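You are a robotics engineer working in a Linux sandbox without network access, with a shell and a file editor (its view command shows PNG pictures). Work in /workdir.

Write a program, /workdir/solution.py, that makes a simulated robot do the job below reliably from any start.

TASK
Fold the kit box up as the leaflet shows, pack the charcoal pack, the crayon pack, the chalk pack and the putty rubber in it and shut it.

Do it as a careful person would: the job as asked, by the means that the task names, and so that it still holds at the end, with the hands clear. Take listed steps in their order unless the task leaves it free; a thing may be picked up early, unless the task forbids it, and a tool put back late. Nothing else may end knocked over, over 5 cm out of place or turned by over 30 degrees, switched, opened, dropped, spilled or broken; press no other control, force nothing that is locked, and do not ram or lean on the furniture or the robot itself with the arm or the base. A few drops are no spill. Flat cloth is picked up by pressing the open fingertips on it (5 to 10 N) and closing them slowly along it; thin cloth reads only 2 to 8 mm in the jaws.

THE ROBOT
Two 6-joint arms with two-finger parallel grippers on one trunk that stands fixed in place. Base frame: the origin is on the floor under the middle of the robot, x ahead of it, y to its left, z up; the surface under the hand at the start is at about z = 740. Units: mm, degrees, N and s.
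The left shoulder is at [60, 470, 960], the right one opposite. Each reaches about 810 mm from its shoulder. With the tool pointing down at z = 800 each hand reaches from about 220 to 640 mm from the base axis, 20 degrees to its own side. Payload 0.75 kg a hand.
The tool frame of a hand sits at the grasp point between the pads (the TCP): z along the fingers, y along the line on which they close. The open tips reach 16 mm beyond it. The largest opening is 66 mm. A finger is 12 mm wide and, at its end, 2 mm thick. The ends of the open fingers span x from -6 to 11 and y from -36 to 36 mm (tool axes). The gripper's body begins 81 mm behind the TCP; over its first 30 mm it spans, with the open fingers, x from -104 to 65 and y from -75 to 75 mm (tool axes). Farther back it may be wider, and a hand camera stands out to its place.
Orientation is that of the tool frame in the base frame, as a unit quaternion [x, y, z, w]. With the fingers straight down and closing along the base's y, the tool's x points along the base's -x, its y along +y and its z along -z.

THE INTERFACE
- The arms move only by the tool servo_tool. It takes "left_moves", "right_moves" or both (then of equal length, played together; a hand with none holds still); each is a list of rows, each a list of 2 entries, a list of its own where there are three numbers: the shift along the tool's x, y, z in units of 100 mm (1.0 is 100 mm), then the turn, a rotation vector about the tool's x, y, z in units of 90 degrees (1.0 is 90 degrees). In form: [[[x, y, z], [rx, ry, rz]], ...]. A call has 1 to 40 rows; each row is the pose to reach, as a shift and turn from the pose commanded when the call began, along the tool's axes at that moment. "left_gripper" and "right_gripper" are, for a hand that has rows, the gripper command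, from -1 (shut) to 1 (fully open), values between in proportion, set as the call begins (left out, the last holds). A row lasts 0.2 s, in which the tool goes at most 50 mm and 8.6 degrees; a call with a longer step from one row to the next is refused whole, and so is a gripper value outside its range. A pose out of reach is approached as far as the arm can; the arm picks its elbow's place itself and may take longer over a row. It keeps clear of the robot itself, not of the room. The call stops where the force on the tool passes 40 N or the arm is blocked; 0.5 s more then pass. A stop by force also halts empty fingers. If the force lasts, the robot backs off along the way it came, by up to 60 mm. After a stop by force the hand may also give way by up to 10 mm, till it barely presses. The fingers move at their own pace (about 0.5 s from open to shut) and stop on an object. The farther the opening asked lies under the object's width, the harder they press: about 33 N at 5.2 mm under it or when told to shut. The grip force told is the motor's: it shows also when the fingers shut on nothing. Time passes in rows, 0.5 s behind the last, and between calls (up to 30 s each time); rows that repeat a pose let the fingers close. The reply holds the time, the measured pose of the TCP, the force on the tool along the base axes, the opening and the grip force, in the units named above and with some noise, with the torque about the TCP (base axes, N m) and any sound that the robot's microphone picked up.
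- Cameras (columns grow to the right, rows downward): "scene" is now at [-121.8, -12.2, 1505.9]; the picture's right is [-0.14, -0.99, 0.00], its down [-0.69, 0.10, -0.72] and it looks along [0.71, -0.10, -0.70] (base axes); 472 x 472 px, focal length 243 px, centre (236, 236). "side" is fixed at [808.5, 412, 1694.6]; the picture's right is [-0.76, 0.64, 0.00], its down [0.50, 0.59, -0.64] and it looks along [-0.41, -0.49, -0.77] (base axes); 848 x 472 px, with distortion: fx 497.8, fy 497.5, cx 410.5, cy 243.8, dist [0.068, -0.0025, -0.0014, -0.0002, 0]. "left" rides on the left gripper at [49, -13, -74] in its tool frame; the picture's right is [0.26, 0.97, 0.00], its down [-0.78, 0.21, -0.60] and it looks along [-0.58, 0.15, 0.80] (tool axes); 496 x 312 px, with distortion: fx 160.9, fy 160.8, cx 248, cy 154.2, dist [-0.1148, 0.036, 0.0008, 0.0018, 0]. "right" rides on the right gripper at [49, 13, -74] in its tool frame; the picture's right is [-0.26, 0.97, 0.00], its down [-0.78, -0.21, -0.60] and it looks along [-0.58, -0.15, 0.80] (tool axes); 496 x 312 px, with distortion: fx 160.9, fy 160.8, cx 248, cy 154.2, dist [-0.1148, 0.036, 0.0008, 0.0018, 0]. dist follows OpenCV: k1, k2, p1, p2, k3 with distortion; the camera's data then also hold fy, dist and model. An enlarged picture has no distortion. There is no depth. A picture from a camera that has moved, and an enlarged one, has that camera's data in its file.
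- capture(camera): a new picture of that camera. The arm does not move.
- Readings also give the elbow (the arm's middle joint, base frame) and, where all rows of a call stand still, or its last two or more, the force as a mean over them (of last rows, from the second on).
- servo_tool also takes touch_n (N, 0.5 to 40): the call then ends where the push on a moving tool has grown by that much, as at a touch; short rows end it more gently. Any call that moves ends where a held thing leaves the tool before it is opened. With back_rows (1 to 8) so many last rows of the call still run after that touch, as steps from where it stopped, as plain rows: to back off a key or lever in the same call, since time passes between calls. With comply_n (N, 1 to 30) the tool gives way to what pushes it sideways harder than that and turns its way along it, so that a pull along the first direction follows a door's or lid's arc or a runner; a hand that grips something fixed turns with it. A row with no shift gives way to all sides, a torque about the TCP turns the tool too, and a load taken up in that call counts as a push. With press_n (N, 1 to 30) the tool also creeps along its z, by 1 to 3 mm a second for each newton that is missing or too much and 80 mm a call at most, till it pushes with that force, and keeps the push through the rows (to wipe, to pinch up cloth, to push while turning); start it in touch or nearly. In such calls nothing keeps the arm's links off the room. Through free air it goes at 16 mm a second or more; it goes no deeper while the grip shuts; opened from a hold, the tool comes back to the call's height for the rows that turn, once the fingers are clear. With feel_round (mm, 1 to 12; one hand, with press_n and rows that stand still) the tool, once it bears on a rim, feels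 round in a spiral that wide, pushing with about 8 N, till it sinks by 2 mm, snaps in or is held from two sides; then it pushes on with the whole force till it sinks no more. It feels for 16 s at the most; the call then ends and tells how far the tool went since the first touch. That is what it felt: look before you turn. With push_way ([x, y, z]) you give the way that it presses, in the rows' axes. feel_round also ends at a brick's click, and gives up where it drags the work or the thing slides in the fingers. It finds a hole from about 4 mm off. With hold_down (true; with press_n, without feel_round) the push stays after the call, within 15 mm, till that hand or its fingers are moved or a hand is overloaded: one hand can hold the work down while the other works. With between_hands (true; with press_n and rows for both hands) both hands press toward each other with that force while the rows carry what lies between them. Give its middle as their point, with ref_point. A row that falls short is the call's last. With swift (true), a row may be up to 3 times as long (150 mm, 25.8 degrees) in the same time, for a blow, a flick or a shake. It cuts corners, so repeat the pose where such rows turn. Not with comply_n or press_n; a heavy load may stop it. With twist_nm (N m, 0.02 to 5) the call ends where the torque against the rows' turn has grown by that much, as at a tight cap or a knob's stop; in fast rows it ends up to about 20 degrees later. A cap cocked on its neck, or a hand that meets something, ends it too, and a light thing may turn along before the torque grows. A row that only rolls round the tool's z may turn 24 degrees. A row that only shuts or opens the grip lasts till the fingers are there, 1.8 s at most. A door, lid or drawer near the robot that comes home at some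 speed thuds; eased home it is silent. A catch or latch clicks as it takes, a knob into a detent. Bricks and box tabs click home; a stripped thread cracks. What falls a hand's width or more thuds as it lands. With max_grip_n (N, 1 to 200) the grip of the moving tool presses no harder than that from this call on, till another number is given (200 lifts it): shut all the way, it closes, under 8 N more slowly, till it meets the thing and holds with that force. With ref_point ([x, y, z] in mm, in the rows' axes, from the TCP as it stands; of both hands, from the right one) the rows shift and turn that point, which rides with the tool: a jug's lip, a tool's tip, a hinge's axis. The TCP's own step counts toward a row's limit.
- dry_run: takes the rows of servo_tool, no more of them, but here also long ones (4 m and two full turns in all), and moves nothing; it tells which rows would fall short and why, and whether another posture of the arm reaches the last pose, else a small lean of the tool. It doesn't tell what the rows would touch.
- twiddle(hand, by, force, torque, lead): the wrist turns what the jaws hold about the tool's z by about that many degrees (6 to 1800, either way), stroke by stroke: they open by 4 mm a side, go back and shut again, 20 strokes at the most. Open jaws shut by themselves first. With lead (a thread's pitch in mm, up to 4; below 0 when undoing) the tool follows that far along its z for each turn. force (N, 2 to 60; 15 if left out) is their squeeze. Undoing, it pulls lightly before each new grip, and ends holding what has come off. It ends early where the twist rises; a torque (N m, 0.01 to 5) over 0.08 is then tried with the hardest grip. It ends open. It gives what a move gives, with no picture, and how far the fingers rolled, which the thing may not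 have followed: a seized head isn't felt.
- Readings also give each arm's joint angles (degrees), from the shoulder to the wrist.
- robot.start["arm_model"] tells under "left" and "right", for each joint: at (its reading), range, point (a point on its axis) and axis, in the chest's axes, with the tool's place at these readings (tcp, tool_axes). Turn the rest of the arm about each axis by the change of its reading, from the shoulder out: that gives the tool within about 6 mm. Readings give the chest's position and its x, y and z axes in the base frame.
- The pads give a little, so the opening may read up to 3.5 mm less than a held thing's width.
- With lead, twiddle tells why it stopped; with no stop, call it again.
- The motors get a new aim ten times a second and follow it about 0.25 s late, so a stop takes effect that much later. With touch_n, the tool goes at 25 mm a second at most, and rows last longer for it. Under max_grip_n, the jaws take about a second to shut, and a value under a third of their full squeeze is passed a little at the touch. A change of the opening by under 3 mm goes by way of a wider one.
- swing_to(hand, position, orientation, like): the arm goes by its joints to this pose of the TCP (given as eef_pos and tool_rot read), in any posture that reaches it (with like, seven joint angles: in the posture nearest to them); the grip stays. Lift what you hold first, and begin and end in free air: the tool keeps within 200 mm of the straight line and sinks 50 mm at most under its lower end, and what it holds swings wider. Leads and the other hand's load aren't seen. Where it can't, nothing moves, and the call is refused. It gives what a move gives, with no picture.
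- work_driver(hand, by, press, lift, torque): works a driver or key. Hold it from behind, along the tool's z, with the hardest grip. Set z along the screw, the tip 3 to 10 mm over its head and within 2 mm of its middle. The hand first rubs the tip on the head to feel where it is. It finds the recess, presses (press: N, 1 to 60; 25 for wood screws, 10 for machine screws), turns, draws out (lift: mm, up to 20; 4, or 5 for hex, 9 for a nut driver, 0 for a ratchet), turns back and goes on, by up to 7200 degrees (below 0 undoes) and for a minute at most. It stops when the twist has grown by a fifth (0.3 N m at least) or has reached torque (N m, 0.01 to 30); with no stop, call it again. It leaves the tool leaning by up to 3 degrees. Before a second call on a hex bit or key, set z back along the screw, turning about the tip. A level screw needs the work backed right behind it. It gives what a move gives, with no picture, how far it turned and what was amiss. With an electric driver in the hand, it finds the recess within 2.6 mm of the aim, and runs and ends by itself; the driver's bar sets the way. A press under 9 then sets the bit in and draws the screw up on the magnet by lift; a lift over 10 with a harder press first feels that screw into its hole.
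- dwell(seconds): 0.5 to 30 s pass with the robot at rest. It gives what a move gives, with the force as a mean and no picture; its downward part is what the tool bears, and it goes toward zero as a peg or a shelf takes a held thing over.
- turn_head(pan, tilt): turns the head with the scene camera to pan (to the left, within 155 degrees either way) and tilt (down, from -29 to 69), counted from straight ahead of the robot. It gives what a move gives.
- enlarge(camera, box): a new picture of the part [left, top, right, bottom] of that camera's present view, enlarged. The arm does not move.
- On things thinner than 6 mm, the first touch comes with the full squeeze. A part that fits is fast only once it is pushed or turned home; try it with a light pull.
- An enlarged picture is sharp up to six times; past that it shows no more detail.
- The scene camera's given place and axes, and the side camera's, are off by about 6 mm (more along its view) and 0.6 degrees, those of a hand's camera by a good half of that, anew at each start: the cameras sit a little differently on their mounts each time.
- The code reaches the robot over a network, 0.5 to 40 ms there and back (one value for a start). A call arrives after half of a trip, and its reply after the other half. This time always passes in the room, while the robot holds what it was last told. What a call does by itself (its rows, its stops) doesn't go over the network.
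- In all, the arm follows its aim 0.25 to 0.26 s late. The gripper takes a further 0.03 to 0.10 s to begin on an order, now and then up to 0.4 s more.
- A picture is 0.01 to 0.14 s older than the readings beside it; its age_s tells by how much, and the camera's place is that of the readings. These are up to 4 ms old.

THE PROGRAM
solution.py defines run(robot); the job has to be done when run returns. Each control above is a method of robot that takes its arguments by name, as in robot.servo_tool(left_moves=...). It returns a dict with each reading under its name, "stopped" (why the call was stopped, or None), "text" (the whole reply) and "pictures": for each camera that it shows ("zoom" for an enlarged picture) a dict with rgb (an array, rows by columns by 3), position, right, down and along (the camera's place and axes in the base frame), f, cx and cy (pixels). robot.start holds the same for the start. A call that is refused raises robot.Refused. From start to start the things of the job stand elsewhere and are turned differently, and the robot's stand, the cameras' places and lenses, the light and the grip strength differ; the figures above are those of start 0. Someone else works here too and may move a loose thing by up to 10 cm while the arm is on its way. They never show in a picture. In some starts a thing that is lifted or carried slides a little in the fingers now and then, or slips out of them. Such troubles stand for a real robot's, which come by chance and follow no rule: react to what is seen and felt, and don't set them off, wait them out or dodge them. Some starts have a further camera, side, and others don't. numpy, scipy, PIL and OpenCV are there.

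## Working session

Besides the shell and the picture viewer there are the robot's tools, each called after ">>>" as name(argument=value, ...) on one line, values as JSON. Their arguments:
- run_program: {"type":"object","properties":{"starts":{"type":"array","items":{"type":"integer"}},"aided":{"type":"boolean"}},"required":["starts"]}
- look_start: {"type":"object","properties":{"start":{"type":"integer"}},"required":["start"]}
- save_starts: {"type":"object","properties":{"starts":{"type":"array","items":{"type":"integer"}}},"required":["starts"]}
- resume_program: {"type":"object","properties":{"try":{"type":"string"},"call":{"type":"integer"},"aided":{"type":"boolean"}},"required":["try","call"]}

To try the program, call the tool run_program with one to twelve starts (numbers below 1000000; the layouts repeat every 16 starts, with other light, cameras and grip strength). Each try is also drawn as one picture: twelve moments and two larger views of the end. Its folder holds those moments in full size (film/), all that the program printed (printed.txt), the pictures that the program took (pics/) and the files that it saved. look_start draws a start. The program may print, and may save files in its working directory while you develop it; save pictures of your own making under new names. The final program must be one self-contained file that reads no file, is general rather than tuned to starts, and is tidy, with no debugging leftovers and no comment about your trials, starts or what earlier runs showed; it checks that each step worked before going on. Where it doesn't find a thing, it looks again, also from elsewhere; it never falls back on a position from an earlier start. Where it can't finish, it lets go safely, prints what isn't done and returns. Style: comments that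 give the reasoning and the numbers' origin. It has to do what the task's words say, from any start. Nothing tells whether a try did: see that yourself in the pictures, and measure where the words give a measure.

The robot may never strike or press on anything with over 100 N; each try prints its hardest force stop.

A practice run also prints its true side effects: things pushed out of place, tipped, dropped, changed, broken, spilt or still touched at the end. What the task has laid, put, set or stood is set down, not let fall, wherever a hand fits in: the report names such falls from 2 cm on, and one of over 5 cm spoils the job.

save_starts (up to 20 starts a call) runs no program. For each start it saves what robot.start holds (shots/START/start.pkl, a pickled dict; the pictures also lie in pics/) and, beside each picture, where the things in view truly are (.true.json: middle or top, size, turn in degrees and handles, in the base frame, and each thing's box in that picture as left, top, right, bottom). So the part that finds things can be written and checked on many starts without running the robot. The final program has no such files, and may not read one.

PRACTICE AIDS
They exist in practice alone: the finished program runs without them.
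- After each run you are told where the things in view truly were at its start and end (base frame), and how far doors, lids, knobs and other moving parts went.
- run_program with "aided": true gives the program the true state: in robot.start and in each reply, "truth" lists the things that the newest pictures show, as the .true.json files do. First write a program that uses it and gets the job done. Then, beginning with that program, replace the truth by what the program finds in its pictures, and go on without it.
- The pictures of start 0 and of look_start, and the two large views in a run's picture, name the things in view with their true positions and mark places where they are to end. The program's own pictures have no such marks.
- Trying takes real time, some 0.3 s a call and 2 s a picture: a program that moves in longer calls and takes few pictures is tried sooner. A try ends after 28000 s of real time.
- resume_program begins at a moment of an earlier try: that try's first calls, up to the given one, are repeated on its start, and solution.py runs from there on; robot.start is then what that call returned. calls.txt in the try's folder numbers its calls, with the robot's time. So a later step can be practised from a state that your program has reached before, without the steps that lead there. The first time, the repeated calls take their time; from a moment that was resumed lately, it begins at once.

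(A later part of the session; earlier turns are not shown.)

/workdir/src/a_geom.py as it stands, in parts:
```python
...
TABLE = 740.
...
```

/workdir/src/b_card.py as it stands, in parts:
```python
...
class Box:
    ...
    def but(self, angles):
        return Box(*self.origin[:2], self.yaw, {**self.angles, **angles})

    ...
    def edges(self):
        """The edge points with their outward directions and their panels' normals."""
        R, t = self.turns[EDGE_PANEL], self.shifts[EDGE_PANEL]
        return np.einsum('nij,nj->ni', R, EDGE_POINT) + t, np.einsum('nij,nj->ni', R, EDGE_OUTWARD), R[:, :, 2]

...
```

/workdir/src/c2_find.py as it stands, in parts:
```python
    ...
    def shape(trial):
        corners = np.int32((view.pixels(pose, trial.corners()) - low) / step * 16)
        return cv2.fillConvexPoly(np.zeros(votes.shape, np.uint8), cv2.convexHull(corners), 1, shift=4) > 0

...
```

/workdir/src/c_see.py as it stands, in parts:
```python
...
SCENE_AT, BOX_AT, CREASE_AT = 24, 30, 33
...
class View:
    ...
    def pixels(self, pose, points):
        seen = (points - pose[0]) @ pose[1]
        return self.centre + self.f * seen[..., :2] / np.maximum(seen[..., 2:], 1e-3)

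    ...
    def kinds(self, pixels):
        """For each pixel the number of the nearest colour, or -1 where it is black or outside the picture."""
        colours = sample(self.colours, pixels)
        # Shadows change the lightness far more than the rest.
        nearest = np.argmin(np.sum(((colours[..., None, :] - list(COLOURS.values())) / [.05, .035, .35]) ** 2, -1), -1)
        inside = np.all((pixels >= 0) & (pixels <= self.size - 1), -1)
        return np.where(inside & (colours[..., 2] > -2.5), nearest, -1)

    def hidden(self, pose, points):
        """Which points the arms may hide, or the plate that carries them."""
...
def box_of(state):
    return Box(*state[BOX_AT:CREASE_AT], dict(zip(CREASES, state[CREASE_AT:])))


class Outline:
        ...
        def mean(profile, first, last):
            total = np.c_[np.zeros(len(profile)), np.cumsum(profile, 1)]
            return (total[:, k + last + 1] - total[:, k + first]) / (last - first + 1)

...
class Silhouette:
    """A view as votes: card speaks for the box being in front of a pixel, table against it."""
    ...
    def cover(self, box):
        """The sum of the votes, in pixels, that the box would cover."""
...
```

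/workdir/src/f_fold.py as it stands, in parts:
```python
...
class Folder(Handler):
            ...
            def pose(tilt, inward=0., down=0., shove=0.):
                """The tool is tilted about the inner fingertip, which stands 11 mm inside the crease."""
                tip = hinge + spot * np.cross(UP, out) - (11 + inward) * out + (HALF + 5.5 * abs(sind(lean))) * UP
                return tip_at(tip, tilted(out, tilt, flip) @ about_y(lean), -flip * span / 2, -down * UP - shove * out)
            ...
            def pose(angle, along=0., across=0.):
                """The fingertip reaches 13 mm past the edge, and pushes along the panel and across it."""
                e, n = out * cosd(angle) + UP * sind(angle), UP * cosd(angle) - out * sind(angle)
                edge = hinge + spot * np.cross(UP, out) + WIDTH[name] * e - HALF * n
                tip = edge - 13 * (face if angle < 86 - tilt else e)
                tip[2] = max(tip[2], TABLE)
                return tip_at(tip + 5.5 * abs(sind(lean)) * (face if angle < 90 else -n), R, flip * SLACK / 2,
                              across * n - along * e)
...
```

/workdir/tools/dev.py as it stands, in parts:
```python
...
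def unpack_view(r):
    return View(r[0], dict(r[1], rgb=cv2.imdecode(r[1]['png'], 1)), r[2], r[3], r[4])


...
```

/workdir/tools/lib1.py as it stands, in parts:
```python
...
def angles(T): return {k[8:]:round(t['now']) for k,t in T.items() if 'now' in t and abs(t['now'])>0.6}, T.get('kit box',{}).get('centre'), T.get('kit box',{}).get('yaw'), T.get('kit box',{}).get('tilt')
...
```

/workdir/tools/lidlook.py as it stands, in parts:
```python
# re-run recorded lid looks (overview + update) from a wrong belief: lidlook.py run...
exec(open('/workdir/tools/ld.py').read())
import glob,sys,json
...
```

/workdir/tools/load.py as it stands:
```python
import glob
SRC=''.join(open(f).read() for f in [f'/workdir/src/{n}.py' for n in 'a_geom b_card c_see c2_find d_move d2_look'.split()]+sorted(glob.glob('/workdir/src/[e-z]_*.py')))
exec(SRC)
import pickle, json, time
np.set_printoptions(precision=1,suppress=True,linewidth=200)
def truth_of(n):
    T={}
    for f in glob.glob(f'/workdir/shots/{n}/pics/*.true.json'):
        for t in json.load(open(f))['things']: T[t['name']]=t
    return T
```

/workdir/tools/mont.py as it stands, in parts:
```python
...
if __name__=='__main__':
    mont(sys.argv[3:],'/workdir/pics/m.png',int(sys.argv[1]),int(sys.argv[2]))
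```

```bash
cd /workdir; cat src/c_see.py; cat tools/dev.py; cat tools/x1.py; cat tools/ld.py
```

```text
# ---------------------------------------------------------------------------------------------------- seeing
# One vector holds all that is estimated from pictures.  For each arm: six joint zeros, then shift and turn of its
# camera on the gripper.  Then shift and turn of the scene camera, x, y and yaw of the box, and its crease angles.
ARM_AT = {'left': 0, 'right': 12}
SCENE_AT, BOX_AT, CREASE_AT = 24, 30, 33
# Spreads to begin with, from the errors that the interface names; the wrist's zeros are the least sure.
SPREAD = np.r_[[1.2, 1.2, 1.2, 3, 2, 3, 4, 4, 4, .2, .2, .2] * 2, [5] * 3, [.5] * 3, 10, 10, 3, [.3] * len(CREASES)]
FLEX = np.array([0, 0, .4, 0, 0, 0])                 # what the links bend, as a share of the joints' sag
# Warmth, greenness and lightness (see View) less those of the card; so taken they hardly change with light and camera.
COLOURS = {'card': (0, 0, -.15), 'table': (-.38, -.01, -.3), 'paper': (-.2, -.01, .3),
           'charcoal pack': (-.24, -.01, -.8), 'crayon pack': (.12, -.15, -.25), 'chalk pack': (-.25, .12, -.4),
           'putty rubber': (.2, .07, -.1)}
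KINDS = list(COLOURS)
TABLE_WARMTH = COLOURS['table'][0]


def true_joints(side, q, zero):
    return q + zero + FLEX * joint_load(side, q)[0]


def sample(image, uv):
    grid = np.float32(np.clip(uv, -9, 9999).reshape(len(uv), -1, 2))
    return cv2.remap(image, grid[..., 0], grid[..., 1], cv2.INTER_LINEAR).reshape(uv.shape[:-1] + image.shape[2:])


class View:
    """A picture, freed of distortion, with its camera as the robot tells it."""

    def __init__(self, camera, picture, joints, spheres, tint=None):
        self.camera, self.joints, self.spheres = camera, joints, spheres
        self.rgb, self.f = picture['rgb'], picture['f']
        self.centre = np.array([picture['cx'], picture['cy']]) - .5
        if 'dist' in picture:
            lens = np.array([[self.f, 0, self.centre[0]], [0, picture['fy'], self.centre[1]], [0, 0, 1]])
            border = np.array([60, 30])              # straightening a wide lens spreads the picture
            self.centre = self.centre + border
            plain = np.array([[self.f, 0, self.centre[0]], [0, self.f, self.centre[1]], [0, 0, 1]])
            size = tuple(int(n) for n in np.array(self.rgb.shape[1::-1]) + 2 * border)
            maps = cv2.initUndistortRectifyMap(lens, np.array(picture['dist'], float), None, plain, size, cv2.CV_32FC1)
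            self.rgb = cv2.remap(self.rgb, *maps, cv2.INTER_LINEAR)
        self.size = np.array(self.rgb.shape[1::-1])
        left, _, right = np.linalg.svd(np.column_stack([picture['right'], picture['down'], picture['along']]))
        self.told = np.array(picture['position'], float), left @ right
        smooth = cv2.GaussianBlur(np.float32(self.rgb), (0, 0), .6)
        red, green, blue = cv2.split(smooth)
        colours = np.dstack([(red - blue) / (red + blue + 16), (2 * green - red - blue) / (2 * green + red + blue + 32),
                             np.log(smooth.mean(2) + 8)])
        # The colour cast differs between cameras.  Unless it is known, the card's colour is taken from the warm part
        # of the table's middle, or else a usual one.
        if tint is None:
            middle = np.array(list(product(range(230, 570, 8), range(-400, 400, 8), [TABLE])))
            spots = sample(colours, self.pixels(self.told, middle))
            warm = spots[spots[:, 0] > .13]
            tint = np.median(warm, 0) if len(warm) > 30 else np.array([.27, .01, 4.95])
        self.tint, self.colours = tint, np.float32(colours - tint)

    def pose(self, state):
        """The camera's true place and axes according to a state."""
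        eye, axes = self.told
        if self.camera == 'scene':
            return eye + state[SCENE_AT:SCENE_AT + 3], turn(state[SCENE_AT + 3:SCENE_AT + 6]) @ axes
        arm, side = state[ARM_AT[self.camera]:][:12], 1 if self.camera == 'left' else -1
        p0, R0 = arm_chain(side, self.joints)[:2]
        p, R = arm_chain(side, true_joints(side, self.joints, arm[:6]))[:2]
        return p + R @ ((eye - p0) @ R0 + arm[6:9]), R @ turn(arm[9:]) @ R0.T @ axes

    def moved(self, joints, spheres):
        """This hand camera's view as it would be from other joint readings, for planning (with the old picture)."""
        side, view = 1 if self.camera == 'left' else -1, copy(self)
        (p0, R0), (p, R) = arm_chain(side, self.joints)[:2], arm_chain(side, joints)[:2]
        view.joints, view.spheres = joints, spheres
        view.told = p + R @ R0.T @ (self.told[0] - p0), R @ R0.T @ self.told[1]
        return view

    def unknowns(self):
        """The places in the state on which this camera's pose depends."""
        if self.camera == 'scene':
            return range(SCENE_AT, BOX_AT)
        return range(ARM_AT[self.camera], ARM_AT[self.camera] + 12)

    def pixels(self, pose, points):
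        seen = (points - pose[0]) @ pose[1]
        return self.centre + self.f * seen[..., :2] / np.maximum(seen[..., 2:], 1e-3)

    def rays(self, pose, pixels):
        """Rays through pixels, scaled to a depth of 1 mm."""
        return np.c_[(pixels - self.centre) / self.f, np.ones(len(pixels))] @ pose[1].T

    def kinds(self, pixels):
        """For each pixel the number of the nearest colour, or -1 where it is black or outside the picture."""
        colours = sample(self.colours, pixels)
        # Shadows change the lightness far more than the rest.
        nearest = np.argmin(np.sum(((colours[..., None, :] - list(COLOURS.values())) / [.05, .035, .35]) ** 2, -1), -1)
        inside = np.all((pixels >= 0) & (pixels <= self.size - 1), -1)
        return np.where(inside & (colours[..., 2] > -2.5), nearest, -1)

    def hidden(self, pose, points):
        """Which points the arms may hide, or the plate that carries them."""
        centres, radii = self.spheres[0] - pose[0], self.spheres[1]
        apart = np.linalg.norm(centres, axis=1)
        sight = points - pose[0]
        far = np.linalg.norm(sight, axis=1)[:, None]
        along = sight @ centres.T / far
        over_plate = points[:, 0] - sight[:, 0] * (PLATE[1] - points[:, 2]) / np.maximum(-sight[:, 2], 1) < PLATE[0] + 4
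        return over_plate | np.any(
            (apart > 1.3 * radii) & (along > 0) & (along < far) & (apart ** 2 - along ** 2 < radii ** 2), 1)


def box_of(state):
    return Box(*state[BOX_AT:CREASE_AT], dict(zip(CREASES, state[CREASE_AT:])))


class Outline:
    """The box's edge points that a view should show against the table, each with the line of pixels across it."""

    def __init__(self, view, pose, box):
        points, outward, normal = box.edges()
        depth = (points - pose[0]) @ pose[1][:, 2]
        middle = view.pixels(pose, points)
        along = view.pixels(pose, points + np.cross(normal, outward)) - middle
        across = np.c_[along[:, 1], -along[:, 0]] / np.maximum(np.linalg.norm(along, axis=1), 1e-6)[:, None]
        across *= np.sign(np.sum(across * (view.pixels(pose, points + outward) - middle), 1) + 1e-9)[:, None]
        # Of the card's two faces, the one that lies farther out in the picture makes the outline.
        thick = np.sum(across * (view.pixels(pose, points + HALF * normal) - middle), 1)
        face = np.where(thick > 0, HALF, -HALF)
        pixel = middle + np.abs(thick)[:, None] * across
        keep = np.nonzero((depth > 25) & np.all((pixel > 3) & (pixel < view.size - 4), 1)
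                          & ~view.hidden(pose, points))[0]
        step = np.clip(5 * view.f / depth[keep], 3, 8)[:, None] * across[keep]
        own, near, far = (box.first_hit(pose[0], view.rays(pose, p)) - depth[keep]
                          for p in (middle[keep] - .3 * step, pixel[keep] + .4 * step, pixel[keep] + step))
        free = (own > -12) & np.isinf(near) & np.isinf(far)
        self.index = i = keep[free]
        self.face, self.pixel, self.across, self.found = face[i], pixel[i], across[i], pixel[i]

    def evidence(self, view, offsets):
        """How much the picture looks like the edge at each of these half-pixel offsets across it."""
        steps = np.arange(offsets[0] - 4, offsets[-1] + 4.1, .5)
        line = self.pixel[:, None] + steps[None, :, None] * self.across[:, None]
        warmth, _, light = np.moveaxis(sample(view.colours, line), 2, 0)
        k = np.arange(len(offsets)) + 8

        def mean(profile, first, last):
            total = np.c_[np.zeros(len(profile)), np.cumsum(profile, 1)]
            return (total[:, k + last + 1] - total[:, k + first]) / (last - first + 1)

        # Card inside and blue table outside.  The robot is grey; so is the table in a glare, but far lighter.
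        bluest = TABLE_WARMTH * np.interp(mean(light, 3, 8), (-1, -.5), (.82, .62))
        fits = (mean(warmth, -8, -3) > -.14) & (mean(warmth, 3, 8) < bluest) & (mean(light, 3, 8) > -1.8)
        return np.where(fits, (mean(warmth, 1, 3) - mean(warmth, -3, -1)) / TABLE_WARMTH, 0)

    def match(self, view, reach):
        """Looks for each edge point within reach pixels, and keeps those that are found."""
        self.wanted = self.index
        if not len(self.index):
            return
        offsets = np.arange(-reach, reach + .1, .5)
        score = self.evidence(view, offsets)
        best = np.argmax(score * (1 - .4 * (offsets / reach) ** 2), 1)
        rows, j = np.arange(len(best)), np.clip(best, 1, len(offsets) - 2)
        a, b, c = score[rows, j - 1], score[rows, j], score[rows, j + 1]
        shift = offsets[j] + .5 * np.clip(.5 * (a - c) / np.minimum(a - 2 * b + c, -1e-6), -1, 1)
        good = (j == best) & (b > .12)
        self.found = self.pixel + shift[:, None] * self.across
        self.keep(good)

    def keep(self, which):
        self.index, self.face, self.across, self.found = (
            values[which] for values in (self.index, self.face, self.across, self.found))


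def equations(view, outline, state, scale):
    """Normal equations for the state from one view, and the misses in pixels.  Misses beyond scale count little."""
    pose, box = view.pose(state), box_of(state)
    points, _, normal = box.edges()
    points = points[outline.index] + outline.face[:, None] * normal[outline.index]
    miss = np.sum(outline.across * (view.pixels(pose, points) - outline.found), 1)
    seen = (points - pose[0]) @ pose[1]
    # Change of the miss per mm that the point moves.
    slope = (np.c_[outline.across, -np.sum(outline.across * seen[:, :2], 1) / seen[:, 2]]
             * (view.f / seen[:, 2:])) @ pose[1].T
    by_camera = -np.c_[slope, np.radians(np.cross(points - pose[0], slope))]
    J = np.zeros((len(miss), len(state)))
    for i in view.unknowns():
        moved = view.pose(state + .01 * (np.arange(len(state)) == i))
        J[:, i] = by_camera @ np.r_[moved[0] - pose[0], turn_of(moved[1] @ pose[1].T)] / .01
    J[:, BOX_AT:CREASE_AT] = np.c_[slope[:, :2], np.radians(np.cross(points - box.origin, slope)[:, 2])]
    for i, name in enumerate(CREASES):
        point, out, up = box.crease(name)
        J[:, CREASE_AT + i] = (np.radians(np.cross(points - point, slope) @ np.cross(out, up))
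                               * MOVED_BY[EDGE_PANEL[outline.index], i])
    weight = 1 / (1 + (miss / scale) ** 2) ** 2 / (1.5 * scale) ** 2
    # Each picture has a small pose error of its own (play in the joints), which no number of edge points averages out.
    own = np.array([.3] * 3 + [.02] * 3 if view.camera == 'scene' else [.7] * 3 + [.15] * 3)
    shared = J.T @ (weight[:, None] * by_camera)
    takes = shared @ np.linalg.inv(by_camera.T @ (weight[:, None] * by_camera) + np.diag(own ** -2))
    return (J.T @ (weight[:, None] * J) - takes @ shared.T,
            J.T @ (weight * miss) - takes @ (by_camera.T @ (weight * miss)), miss)


class Estimate:
    """The state with its covariance; each look at the box corrects both (an iterated Kalman update)."""

    def __init__(self):
        self.state, self.cov = np.zeros(len(SPREAD)), np.diag(SPREAD ** 2)
        self.locked = []                 # the creases that the tabs hold at a right angle
        self.built = None, None

    @property
    def box(self):
        if not np.array_equal(self.built[0], self.state):
            self.built = self.state.copy(), box_of(self.state)
        return self.built[1]

    def suppose(self, index, value, spread):
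        """Forgets what was known of one unknown."""
        self.cov[index], self.cov[:, index] = 0, 0
        self.state[index], self.cov[index, index] = value, spread ** 2

    def place_box(self, x, y, yaw, spread=10.):
        for i, (value, s) in enumerate(((x, spread), (y, spread), (yaw, spread / 3))):
            self.suppose(BOX_AT + i, value, s)

    def set_crease(self, name, angle, spread=10.):
        self.suppose(CREASE_AT + CREASES.index(name), angle, spread)

    def loosen(self, creases, spread):
        """Adds to the doubt about those of the creases that can still move."""
        for i, name in enumerate(CREASES, CREASE_AT):
            self.cov[i, i] += spread ** 2 * (name in creases and name not in self.locked)

    def promise(self, view):
        """The information that a view is expected to give."""
        return equations(view, Outline(view, view.pose(self.state), self.box), self.state, 1.5)[0]

    def fit(self, views, reaches, first=None):
        """State and covariance that fit the views, and the numbers of the edge points wanted and of those that fit."""
        state, known = (self.state if first is None else first).copy(), np.linalg.inv(self.cov)
        for reach in reaches:
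            outlines = [Outline(view, view.pose(state), box_of(state)) for view in views]
            for view, outline in zip(views, outlines):
                outline.match(view, reach)
            for scale in (max(reach / 2.5, 1), max(reach / 5, .8)):
                parts = [equations(view, outline, state, scale) for view, outline in zip(views, outlines)]
                information = known + sum(part[0] for part in parts)
                state -= np.linalg.solve(information, known @ (state - self.state) + sum(part[1] for part in parts))
        return (state, np.linalg.inv(information), np.concatenate([outline.wanted for outline in outlines]),
                np.concatenate([outline.index[np.abs(part[2]) < 1.8] for outline, part in zip(outlines, parts)]))

    def scan(self, views, state, guesses):
        """Tries the doubtful creases at all angles, and the guesses for several at once, against the box's silhouette.

        The edge fit only finds what is near the estimate; this finds a fold that has not turned out as meant.
        """
        shadows, spread = [Silhouette(view, view.pose(state)) for view in views], np.sqrt(np.diag(self.cov))

        def worth(trial):
            off = (trial - self.state)[CREASE_AT:] / np.maximum(spread[CREASE_AT:], 2)
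            box = box_of(trial)
            return sum(shadow.cover(box) for shadow in shadows) - 25 * np.sum(np.log(1 + off ** 2))

        def changed(angles):
            trial = state.copy()
            trial[[CREASE_AT + CREASES.index(name) for name in angles]] = list(angles.values())
            return trial

        # A crease that has only been moved within its play is not tried at all angles.
        doubtful, lost = ([name for name, s in zip(CREASES, spread[CREASE_AT:]) if s > least] for least in (3, 5.5))
        state = max([state] + [changed(guess) for guess in guesses], key=worth)
        for name in lost:
            state = max([state] + [changed({name: angle}) for angle in range(-48 * ('ear' in name), 125, 6)], key=worth)
        for step, name in product((6, 6, 3, 3), doubtful):
            angle = state[CREASE_AT + CREASES.index(name)]
            state = max([state, changed({name: angle - step}), changed({name: angle + step})], key=worth)
        return state


class Silhouette:
    """A view as votes: card speaks for the box being in front of a pixel, table against it."""

    def __init__(self, view, pose):
        self.view, self.pose = view, pose
        pixels = np.dstack(np.meshgrid(*(np.arange(0., n, 2) for n in view.size)))
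        kinds, rays = view.kinds(pixels), view.rays(pose, pixels.reshape(-1, 2))
        points = pose[0] + rays * ((TABLE + 30 - pose[0][2]) / np.minimum(rays[:, 2:], -.05))
        self.votes = np.float32(kinds == 0) - np.float32(kinds == 1)
        self.votes[view.hidden(pose, points).reshape(kinds.shape)] = 0

    def cover(self, box):
        """The sum of the votes, in pixels, that the box would cover."""
        points, _, normal = box.edges()
        shape = np.zeros(self.votes.shape, np.uint8)
        ahead = (points - self.pose[0]) @ self.pose[1][:, 2] > 15
        for face in (HALF, -HALF):
            pixels = np.int32(self.view.pixels(self.pose, (points + face * normal)[ahead]) * 8)
            for outline in np.split(pixels, np.nonzero(np.diff(EDGE_PANEL[ahead]))[0] + 1):
                if len(outline) > 2:
                    cv2.fillConvexPoly(shape, cv2.convexHull(outline), 1, shift=4)
        return 4 * cv2.sumElems(self.votes * shape)[0]
# ---- development only
import pickle, time, os, sys, glob, traceback
np.set_printoptions(precision=1, suppress=True, linewidth=200)
TRUE_NAMES = {'side+': 'right side', 'side-': 'left side', 'front ear+': 'right front ear', 'front ear-': 'left front ear',
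              'back ear+': 'right back ear', 'back ear-': 'left back ear', 'front': 'front wall', 'top': 'wall top',
              'inner': 'inner wall', 'back': 'back wall', 'lid': 'lid', 'wing+': 'right lid wing', 'wing-': 'left lid wing', 'flap': 'lid flap'}
FIX = False
PEEK = False


def enc(o):
    if isinstance(o, (Pose, Load)): return ('@nt', type(o).__name__, [enc(x) for x in o])
    if isinstance(o, Hand): return ('@o', 'Hand', enc({k: v for k, v in o.__dict__.items() if k != 'known'}))
    if isinstance(o, View): return ('@o', 'View', enc({k: v for k, v in o.__dict__.items() if k not in ('rgb', 'colours', 'source')}))
    if isinstance(o, Estimate): return ('@o', 'Estimate', dict(state=o.state, cov=o.cov, built=(None, None), locked=o.locked))
    if isinstance(o, (Pack, Box)): return ('@o', type(o).__name__, o.__dict__)
    if type(o) is dict: return {k: enc(v) for k, v in o.items()}
    if type(o) in (list, tuple): return type(o)(enc(v) for v in o)
    return o


def dec(o):
    if type(o) is tuple and len(o) == 3 and isinstance(o[0], str) and o[0] == '@nt': return globals()[o[1]](*[dec(x) for x in o[2]])
    if type(o) is tuple and len(o) == 3 and isinstance(o[0], str) and o[0] == '@o' and o[1] == 'Estimate' and 'locked' not in o[2]: o[2]['locked'] = []
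    if type(o) is tuple and len(o) == 3 and isinstance(o[0], str) and o[0] == '@o':
        c = globals()[o[1]]; x = c.__new__(c); x.__dict__.update(dec(o[2])); return x
    if type(o) is dict: return {k: dec(v) for k, v in o.items()}
    if type(o) in (list, tuple): return type(o)(dec(v) for v in o)
    return o


def pack_view(v):
    return (v.camera, dict({k: x for k, x in v.source.items() if k != 'rgb'}, png=cv2.imencode('.png', v.source['rgb'])[1]), v.joints, v.spheres, v.tint)


def unpack_view(r):
    return View(r[0], dict(r[1], rgb=cv2.imdecode(r[1]['png'], 1)), r[2], r[3], r[4])


class Dev(Job):
    def __init__(s, robot, resume=None):
        s.n = 0; s.truth = {}; s.t = 0; s.marks = {}; s.side = None; s.grasp = {}
        super().__init__(robot) if not resume else None
        if resume:
            run, mark = resume
            d = pickle.load(open(f'/workdir/runs/{run}/marks.pkl', 'rb'))
            s.marks = {k: v for k, v in d.items() if k <= mark}
            s.__dict__.update(dec(pickle.loads(d[mark]))); s.robot = robot; s.n = mark; s.step = None
            for h in s.hands: h.known = s.known
        else:
            s.heed(robot.start)
            c = robot.start.get('pictures', {}).get('side')
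            if c: s.side = dict({k: np.array(v) for k, v in c.items() if k != 'rgb'}, shape=c['rgb'].shape[:2])
        s.t0 = time.time()

    def mark(s, text=''):
        s.marks[s.n] = pickle.dumps(enc({k: v for k, v in s.__dict__.items() if k not in ('robot', 'marks', 't0', 'step')}))
        pickle.dump(s.marks, open('marks.pkl', 'wb'))
        print(f'== {s.n} t={s.t:.0f} real={time.time()-s.t0:.0f} {text}')

    def heed(s, r):
        s.t = r.get('t', s.t); s.grasp = {k: r.get(k + '_grasp_force', s.grasp.get(k)) for k in ('left', 'right')}
        for t in r.get('truth') or []: s.truth[t['name']] = dict(t, n=s.n)
        extra = [l for l in r['text'].split('\n') if not l.startswith(('t:', 'left_', 'right_', 'chest', 'head', 'stops so')) and 'joints allow' not in l and l.strip()]
        if extra and s.n and not r.get('pictures') and not r.get('stopped'): print('TEXT', s.n, extra)
        if r.get('stopped'): print('STOP', s.n, r['stopped'], [f.name + ':%d' % f.lineno for f in traceback.extract_stack()[-7:-2]])

    def call(s, control, **kw):
        s.n += 1
        try: r = super().call(control, **kw)
        except Trouble as e:
            print('REFUSED', s.n, control, str(e)[:150]); raise
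        s.heed(r); return r

    def view_of(s, camera, picture):
        v = super().view_of(camera, picture); v.n = s.n; v.source = picture; return v

    def record(s, kind, views, **more):
        pickle.dump(dict(n=s.n, truth=dict(s.truth), views=[pack_view(v) for v in views], first=views[0].n, **more), open(f'{kind}{s.n:04d}.pkl', 'wb'))

    def update(s, views, reaches, guesses=None):
        before = s.known.state.copy(), s.known.cov.copy()
        ok = super().update(views, reaches, guesses)
        s.record('look', views, state=before[0], cov=before[1], reaches=reaches, guesses=guesses, after=s.known.state.copy(), ok=ok)
        s.compare('look' if ok else 'LOOK FAILED', views[0].n - 1, ok); return ok

    def true_angle(s, name):
        t = s.truth.get('kit box ' + TRUE_NAMES[name]); return t and (t['now'], t['n'])

    def compare(s, text, since=0, ok=True):
        b = s.known.box; t = s.truth.get('kit box'); out = f'[{s.n}] {text} {b.origin[:2].round()} {b.yaw:.0f}'
        if t:
            out += f" err {(b.origin - t['centre'])[:2]} {wrap(b.yaw - t['yaw']):.1f}" + (f" TILT {t['tilt']}" if t['tilt'] else '')
        last = s.__dict__.setdefault('last_angles', {})
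        for k in CREASES:
            a = s.true_angle(k); a = a[0] if a and a[1] >= since else None; e = b.angles[k]
            if a is None:
                if abs(e - last.get(k, 0)) > 2.5: out += f' | {k} {e:.0f}/?'; last[k] = e
            elif abs(e - a) > 3 or abs(a - last.get(k, 0)) > 2:
                out += f' | {k} {e:.0f}/{a:.0f}'; last[k] = a
                if FIX and ok and abs(e - a) > (3 if abs(a) < 12 and 'ear' not in k else 7): s.known.set_crease(k, a, 2); out += ' FIX'
        print(out)

    def confirm(s, hand):
        fit, got = s.known.fit, []
        def spy(views, *a):
            r = fit(views, *a); got.append((views, r)); return r
        s.known.fit = spy
        try: super().confirm(hand)
        except Trouble:
            s.record('confirm', got[0][0], state=s.known.state.copy(), cov=s.known.cov.copy()); raise
        finally:
            del s.known.fit
            if got:
                state, _, wanted, fitting = got[0][1]
                moved = np.linalg.norm(box_of(state).edges()[0] - s.known.box.edges()[0], axis=1).max()
                print(f'[{s.n}] confirm {moved:.1f}', *['%d/%d' % (f[fitting].sum(), f[wanted].sum()) for f in (ALONG, ~ALONG)])

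    def pack_error(s, p):
        t = s.truth.get(p.name)
        return f"{p.name[:4]} {p.origin[:2].round()}" + (f" err {(p.origin - t['centre'])[:2]} {wrap(p.yaw - t['yaw'], 180):.0f} z {t['centre'][2]} tilt {t['tilt']}" + ('' if t['n'] > s.n - 3 else ' old') if t else '')

    def measure(s, hand, pack):
        try:
            found = super().measure(hand, pack); print(f'[{s.n}] measure', s.pack_error(found)); return found
        except Trouble:
            print(f'[{s.n}] MEASURE FAILED', s.pack_error(pack)); raise
        finally:
            s.record('pack', [s.last_view[hand.name]], state=s.known.state.copy(), pack=enc(pack))

    def calibrate(s):
        super().calibrate()
        print('table', s.table, 'leaflet', s.leaflet and (s.leaflet[0][:2], s.leaflet[1][:2] * 57), *[s.pack_error(p) for p in s.packs.values()], sep='\n  ')

    def drag(s, goal):
        print(f'drag to {goal.origin[:2]} {goal.yaw:.0f}'); super().drag(goal)

    def take(s, steps):
        s.mark(', '.join(step.name for step in steps)); return super().take(steps)

    def withdraw(s):
        print(f'[{s.n}] withdraw'); s.peek(s.known.box.at(0, 50), 260); super().withdraw()

    def peek(s, point, half=90):
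        c = s.side
        try:
            if c is None: return s.close_up(np.array([point - half, point + half]))
            d = point - c['position']; z = d @ c['along']; u = c['cx'] + c['f'] * (d @ c['right']) / z; v = c['cy'] + c['f'] * (d @ c['down']) / z
            k = c['f'] * half / z; H, W = c['shape']
            s.call('enlarge', camera='side', box=[int(max(0, u - k * W / H)), int(max(0, v - k)), int(min(W, u + k * W / H)), int(min(H, v + k))])
        except Trouble: pass

    def trace(s, hand, text, name=None, picture=False):
        b = s.known.box; now = hand.now; extra = ''
        if picture or PEEK:
            s.peek(now.p)
            for k in ([name] if isinstance(name, str) else name or []):
                a = s.true_angle(k); extra += f' {k}={a[0]:.{1 if k in FRONT else 0}f}' if a and a[1] == s.n else ''
            t = s.truth.get('kit box')
            if t and t['n'] == s.n and t['tilt']: extra += f" tilt {t['tilt']}"
        print(f'[{s.n}] {hand.name[0]} {text}: e', ((now.p - hand.aim.p) @ b.axes).round(), 'F', (hand.force @ b.axes).round(), f'w {hand.width:.1f} g {s.grasp[hand.name]:.0f}' + extra)


def quiet(f):
    """keeps the reply short: the print-out goes to a file"""
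    def run(robot):
        out = sys.stdout; sys.stdout = open('trace.txt', 'w', buffering=1)
        try: f(robot)
        except BaseException:
            tb = traceback.format_exc(); print(tb); sys.stdout = out; print(tb[-100:])
        sys.stdout = out
    return run
FIX = False
LIMIT_S = 2700

class Test(Dev):
    def advance(s):
        return s.t < LIMIT_S and s.tries['shut the lid'] < 4 and super().advance()

    def count_packs(s):
        super().count_packs()
        t = s.truth.get('kit box')
        if t:
            tb = Box(*t['centre'][:2], t['yaw'], {})
            for n in PACKS:
                u, v, _ = tb.local(Pack(n, np.r_[s.truth[n]['centre'][:2], 743], s.truth[n]['yaw']).corners()).T
                print('  ', n[:4], 'u%.0f..%.0f v%.0f..%.0f' % (u.min(), u.max(), v.min(), v.max()), n in s.stowed, end='')
            print()

    def low_way(s, hand, goal):
        way = super().low_way(hand, goal); print('low way', *[int(p.p[2] - hand.load.taken.p[2]) for p in way]); return way

    def tuck_lid(s, front, corner, first):
        if s.pick % 3 == 0 and not s.tries['ex abort']:
            s.tries['ex abort'] = 1; print('ABORTING SHUT')
            return super().tuck_lid(front, lambda lid, *a: corner(min(lid, 77 + (s.pick % 4) * 2), *a), first)
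        super().tuck_lid(front, corner, first)

@quiet
def run(robot):
    d = Test(robot)
    d.pick = int(abs(sum(robot.start['left_eef_pos']) + sum(robot.start['right_eef_pos'])) * 10) % 24
    print('pick', d.pick)
    d.work(); d.mark('end')
exec(open('/workdir/tools/load.py').read())
exec(open('/workdir/tools/dev.py').read())
def at_mark(run, mark):
    class R: pass
    return Dev(R(), (run, mark))
```

```bash
cd /workdir; export OMP_NUM_THREADS=1 OPENBLAS_NUM_THREADS=1; ls runs/080_start463/*.pkl | tail -12; cat > /tmp/l463.py <<'E'
exec(open('/workdir/tools/ld.py').read())
d=pickle.load(open('/workdir/runs/080_start463/look0941.pkl','rb'))
views=[unpack_view(v) for v in d['views']]
print({k:round(v,1) for k,v in box_of(d['state']).angles.items()}); print(box_of(d['state']).origin, box_of(d['state']).yaw)
print({k:round(v,1) for k,v in box_of(d['after']).angles.items()})
print(np.sqrt(np.diag(d['cov']))[BOX_AT:])
ims=[]
for st in (d['after'],):
  for v in views:
    im=v.rgb.copy(); pose=v.pose(st); b=box_of(st)
    for p in v.pixels(pose,b.edges()[0]):
        if 0<=p[0]<im.shape[1] and 0<=p[1]<im.shape[0]: im[int(p[1]),int(p[0])]=(255,0,0)
    ims.append(cv2.resize(im,(int(im.shape[1]*480/im.shape[0]),480)))
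cv2.imwrite('/workdir/pics/m.png',np.hstack(ims)[...,::-1])
st=d['after'].copy()
sh=[Silhouette(v,v.pose(st)) for v in views]
for back,lid in ((88,34),(88,63),(88,78),(89,91),(88,93)):
    b=box_of(st).but(dict(back=back,lid=lid)); print(back,lid,[s.cover(b) for s in sh])
E
python /tmp/l463.py
```

```text
runs/080_start463/pack0053.pkl
runs/080_start463/pack0777.pkl
runs/080_start463/pack0790.pkl
runs/080_start463/pack0792.pkl
runs/080_start463/pack0803.pkl
runs/080_start463/pack0806.pkl
runs/080_start463/pack0808.pkl
runs/080_start463/pack0828.pkl
runs/080_start463/pack0830.pkl
runs/080_start463/pack0841.pkl
runs/080_start463/pack0843.pkl
runs/080_start463/pack0854.pkl
{'side+': np.float64(90.6), 'side-': np.float64(91.4), 'front ear+': np.float64(89.5), 'front ear-': np.float64(89.5), 'back ear+': np.float64(90.7), 'back ear-': np.float64(86.3), 'front': np.float64(88.8), 'top': np.float64(88.3), 'inner': np.float64(89.6), 'back': np.float64(88.5), 'lid': np.float64(90.0), 'wing+': np.float64(99.2), 'wing-': np.float64(103.6), 'flap': np.float64(81.2)}
[416.  40. 740.] -177.28245222553232
{'side+': np.float64(90.6), 'side-': np.float64(91.4), 'front ear+': np.float64(89.5), 'front ear-': np.float64(89.5), 'back ear+': np.float64(90.6), 'back ear-': np.float64(86.2), 'front': np.float64(88.7), 'top': np.float64(88.2), 'inner': np.float64(89.6), 'back': np.float64(88.5), 'lid': np.float64(34.4), 'wing+': np.float64(99.3), 'wing-': np.float64(103.6), 'flap': np.float64(81.2)}
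[10.  10.   3.3  0.2  0.2  0.7  0.7  2.7  0.8  0.1  0.7  0.7  0.3  6.   0.6  0.4  0.2]
88 34 [123932.0, 39100.0, 18320.0]
88 63 [126056.0, 30292.0, 16504.0]
88 78 [122552.0, 34868.0, 17552.0]
89 91 [121068.0, 37696.0, 20404.0]
88 93 [120856.0, 37656.0, 20400.0]
```

View /workdir/pics/m.png

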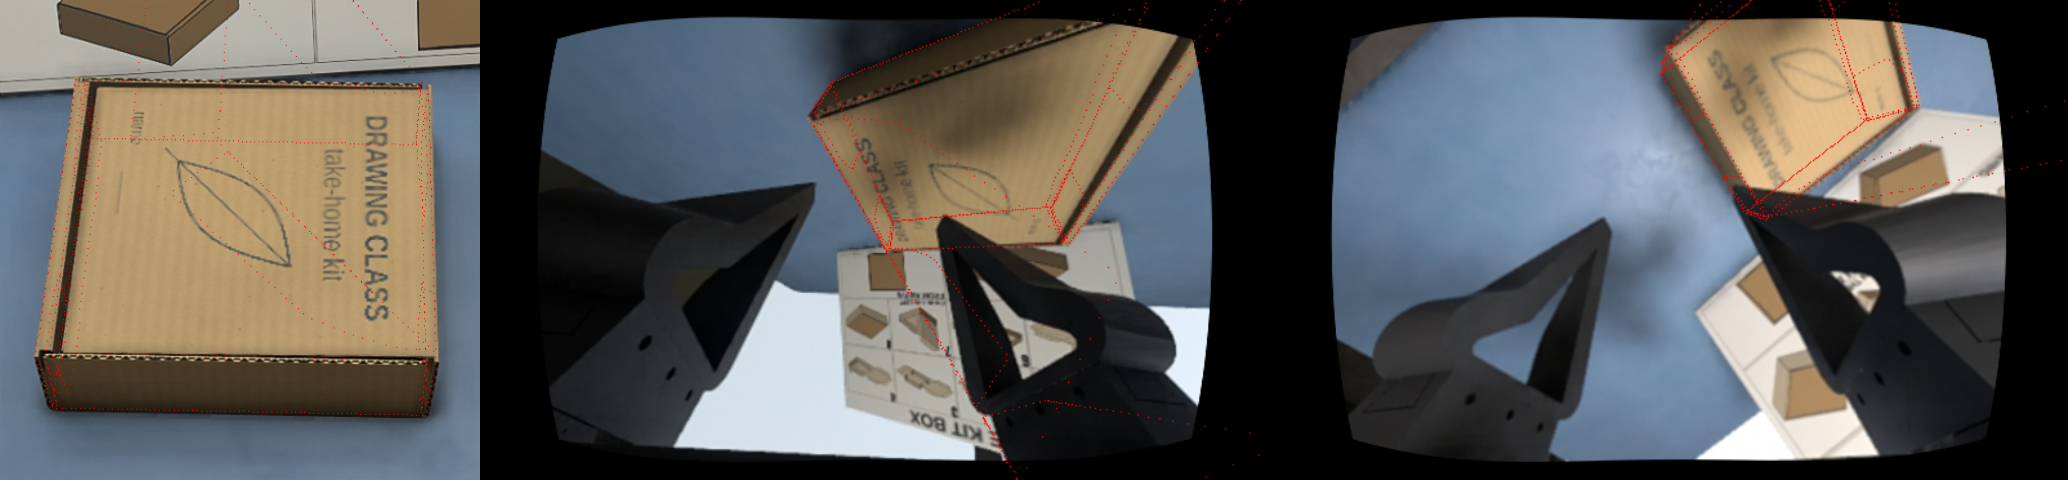

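```bash
cd /workdir; export OMP_NUM_THREADS=1 OPENBLAS_NUM_THREADS=1; cat > /tmp/paper.py <<'E'
exec(open('/workdir/tools/ld.py').read())
import glob
rows=[]
for run in sorted(glob.glob('/workdir/runs/080_*'))+sorted(glob.glob('/workdir/runs/079_*')):
    fs=sorted(glob.glob(run+'/look*.pkl'))
    worst=[]
    for f in fs[2::3]:
        d=pickle.load(open(f,'rb'))
        if not d['ok']: continue
        b=box_of(d['after'])
        for r in d['views']:
            v=unpack_view(r); pose=v.pose(d['after']); s=Silhouette(v,pose)
            pixels=np.dstack(np.meshgrid(*(np.arange(0.,n,2) for n in v.size))); kinds=v.kinds(pixels)
            vis=np.ones(kinds.shape,np.float32)
            rays=v.rays(pose,pixels.reshape(-1,2)); points=pose[0]+rays*((TABLE+30-pose[0][2])/np.minimum(rays[:,2:],-.05))
            vis[v.hidden(pose,points).reshape(kinds.shape)]=0
            out=[]
            for m in (kinds>=0,kinds==0,kinds==1,kinds==2):
                s.votes=vis*m; out.append(s.cover(b))
            if out[0]>2000: worst.append((out[3]/out[0],out[1]/out[0],out[2]/out[0],v.camera,d['n']))
    worst.sort(reverse=True)
    print(run[-12:],'mean paper %.3f card %.2f table %.3f'%tuple(np.mean([w[:3] for w in worst],0)),['%.2f %s %d'%(w[0],w[3],w[4]) for w in worst[:3]],flush=True)
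E
timeout 560 python /tmp/paper.py
```

```text
080_start461 mean paper 0.011 card 0.93 table 0.003 ['0.02 scene 808', '0.02 left 239', '0.02 scene 112']
080_start462 mean paper 0.013 card 0.92 table 0.006 ['0.03 right 304', '0.03 right 511', '0.02 left 112']
080_start463 mean paper 0.019 card 0.92 table 0.008 ['0.10 left 1013', '0.10 scene 1013', '0.10 right 1013']
080_start464 mean paper 0.010 card 0.92 table 0.007 ['0.02 left 85', '0.02 right 406', '0.02 left 148']
080_start465 mean paper 0.014 card 0.92 table 0.003 ['0.03 left 965', '0.03 left 360', '0.02 right 360']
080_start466 mean paper 0.010 card 0.91 table 0.005 ['0.02 scene 831', '0.02 left 831', '0.02 scene 87']
080_start467 mean paper 0.011 card 0.94 table 0.005 ['0.02 right 347', '0.02 left 153', '0.02 left 86']
080_start468 mean paper 0.011 card 0.92 table 0.004 ['0.03 left 895', '0.02 scene 816', '0.02 left 121']
080_start473 mean paper 0.010 card 0.91 table 0.011 ['0.02 scene 806', '0.02 left 559', '0.02 right 634']
080_start474 mean paper 0.011 card 0.92 table 0.006 ['0.03 scene 863', '0.02 left 863', '0.02 scene 97']
080_start475 mean paper 0.013 card 0.93 table 0.004 ['0.03 right 747', '0.02 right 97', '0.02 scene 668']
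080_start476 mean paper 0.013 card 0.91 table 0.006 ['0.03 left 467', '0.03 right 549', '0.03 left 151']
079_start449 mean paper 0.013 card 0.93 table 0.005 ['0.02 right 620', '0.02 scene 921', '0.02 right 297']
079_start450 mean paper 0.011 card 0.92 table 0.003 ['0.03 left 86', '0.02 scene 804', '0.02 right 562']
079_start451 mean paper 0.014 card 0.92 table 0.006 ['0.04 right 851', '0.03 left 921', '0.02 scene 851']
079_start452 mean paper 0.022 card 0.89 table 0.002 ['0.28 right 253', '0.23 right 723', '0.06 right 125']
079_start453 mean paper 0.012 card 0.93 table 0.006 ['0.02 left 725', '0.02 right 84', '0.02 scene 725']
079_start454 mean paper 0.013 card 0.91 table 0.009 ['0.04 right 679', '0.03 scene 279', '0.03 left 279']
079_start455 mean paper 0.010 card 0.92 table 0.010 ['0.04 left 922', '0.02 right 264', '0.02 left 138']
079_start456 mean paper 0.014 card 0.92 table 0.004 ['0.04 right 216', '0.02 scene 893', '0.02 right 632']
079_start457 mean paper 0.010 card 0.92 table 0.005 ['0.02 right 160', '0.02 right 491', '0.02 scene 97']
079_start458 mean paper 0.010 card 0.91 table 0.003 ['0.03 right 224', '0.02 scene 801', '0.02 scene 97']
079_start459 mean paper 0.013 card 0.93 table 0.005 ['0.02 right 903', '0.02 scene 97', '0.02 scene 787']
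079_start460 mean paper 0.014 card 0.91 table 0.005 ['0.03 left 222', '0.03 right 283', '0.02 right 74']
```

```bash
cd /workdir; export OMP_NUM_THREADS=1 OPENBLAS_NUM_THREADS=1; cat > /tmp/l452.py <<'E'
exec(open('/workdir/tools/ld.py').read())
ims=[]
for n in (253,723):
    d=pickle.load(open(f'/workdir/runs/079_start452/look{n:04d}.pkl','rb'))
    for r in d['views']:
        v=unpack_view(r)
        if v.camera!='right': continue
        im=v.rgb.copy(); pose=v.pose(d['after']); b=box_of(d['after'])
        pixels=np.dstack(np.meshgrid(*(np.arange(0.,k,1) for k in v.size))); kinds=v.kinds(pixels)
        k=im.copy(); k[kinds==2]=(255,0,255)
        for p in v.pixels(pose,b.edges()[0]):
            if 0<=p[0]<im.shape[1] and 0<=p[1]<im.shape[0]: im[int(p[1]),int(p[0])]=(255,0,0)
        ims.append(np.hstack([im,k]))
cv2.imwrite('/workdir/pics/m.png',np.vstack(ims)[...,::-1])
E
python /tmp/l452.py
```

```text
(no output)
```

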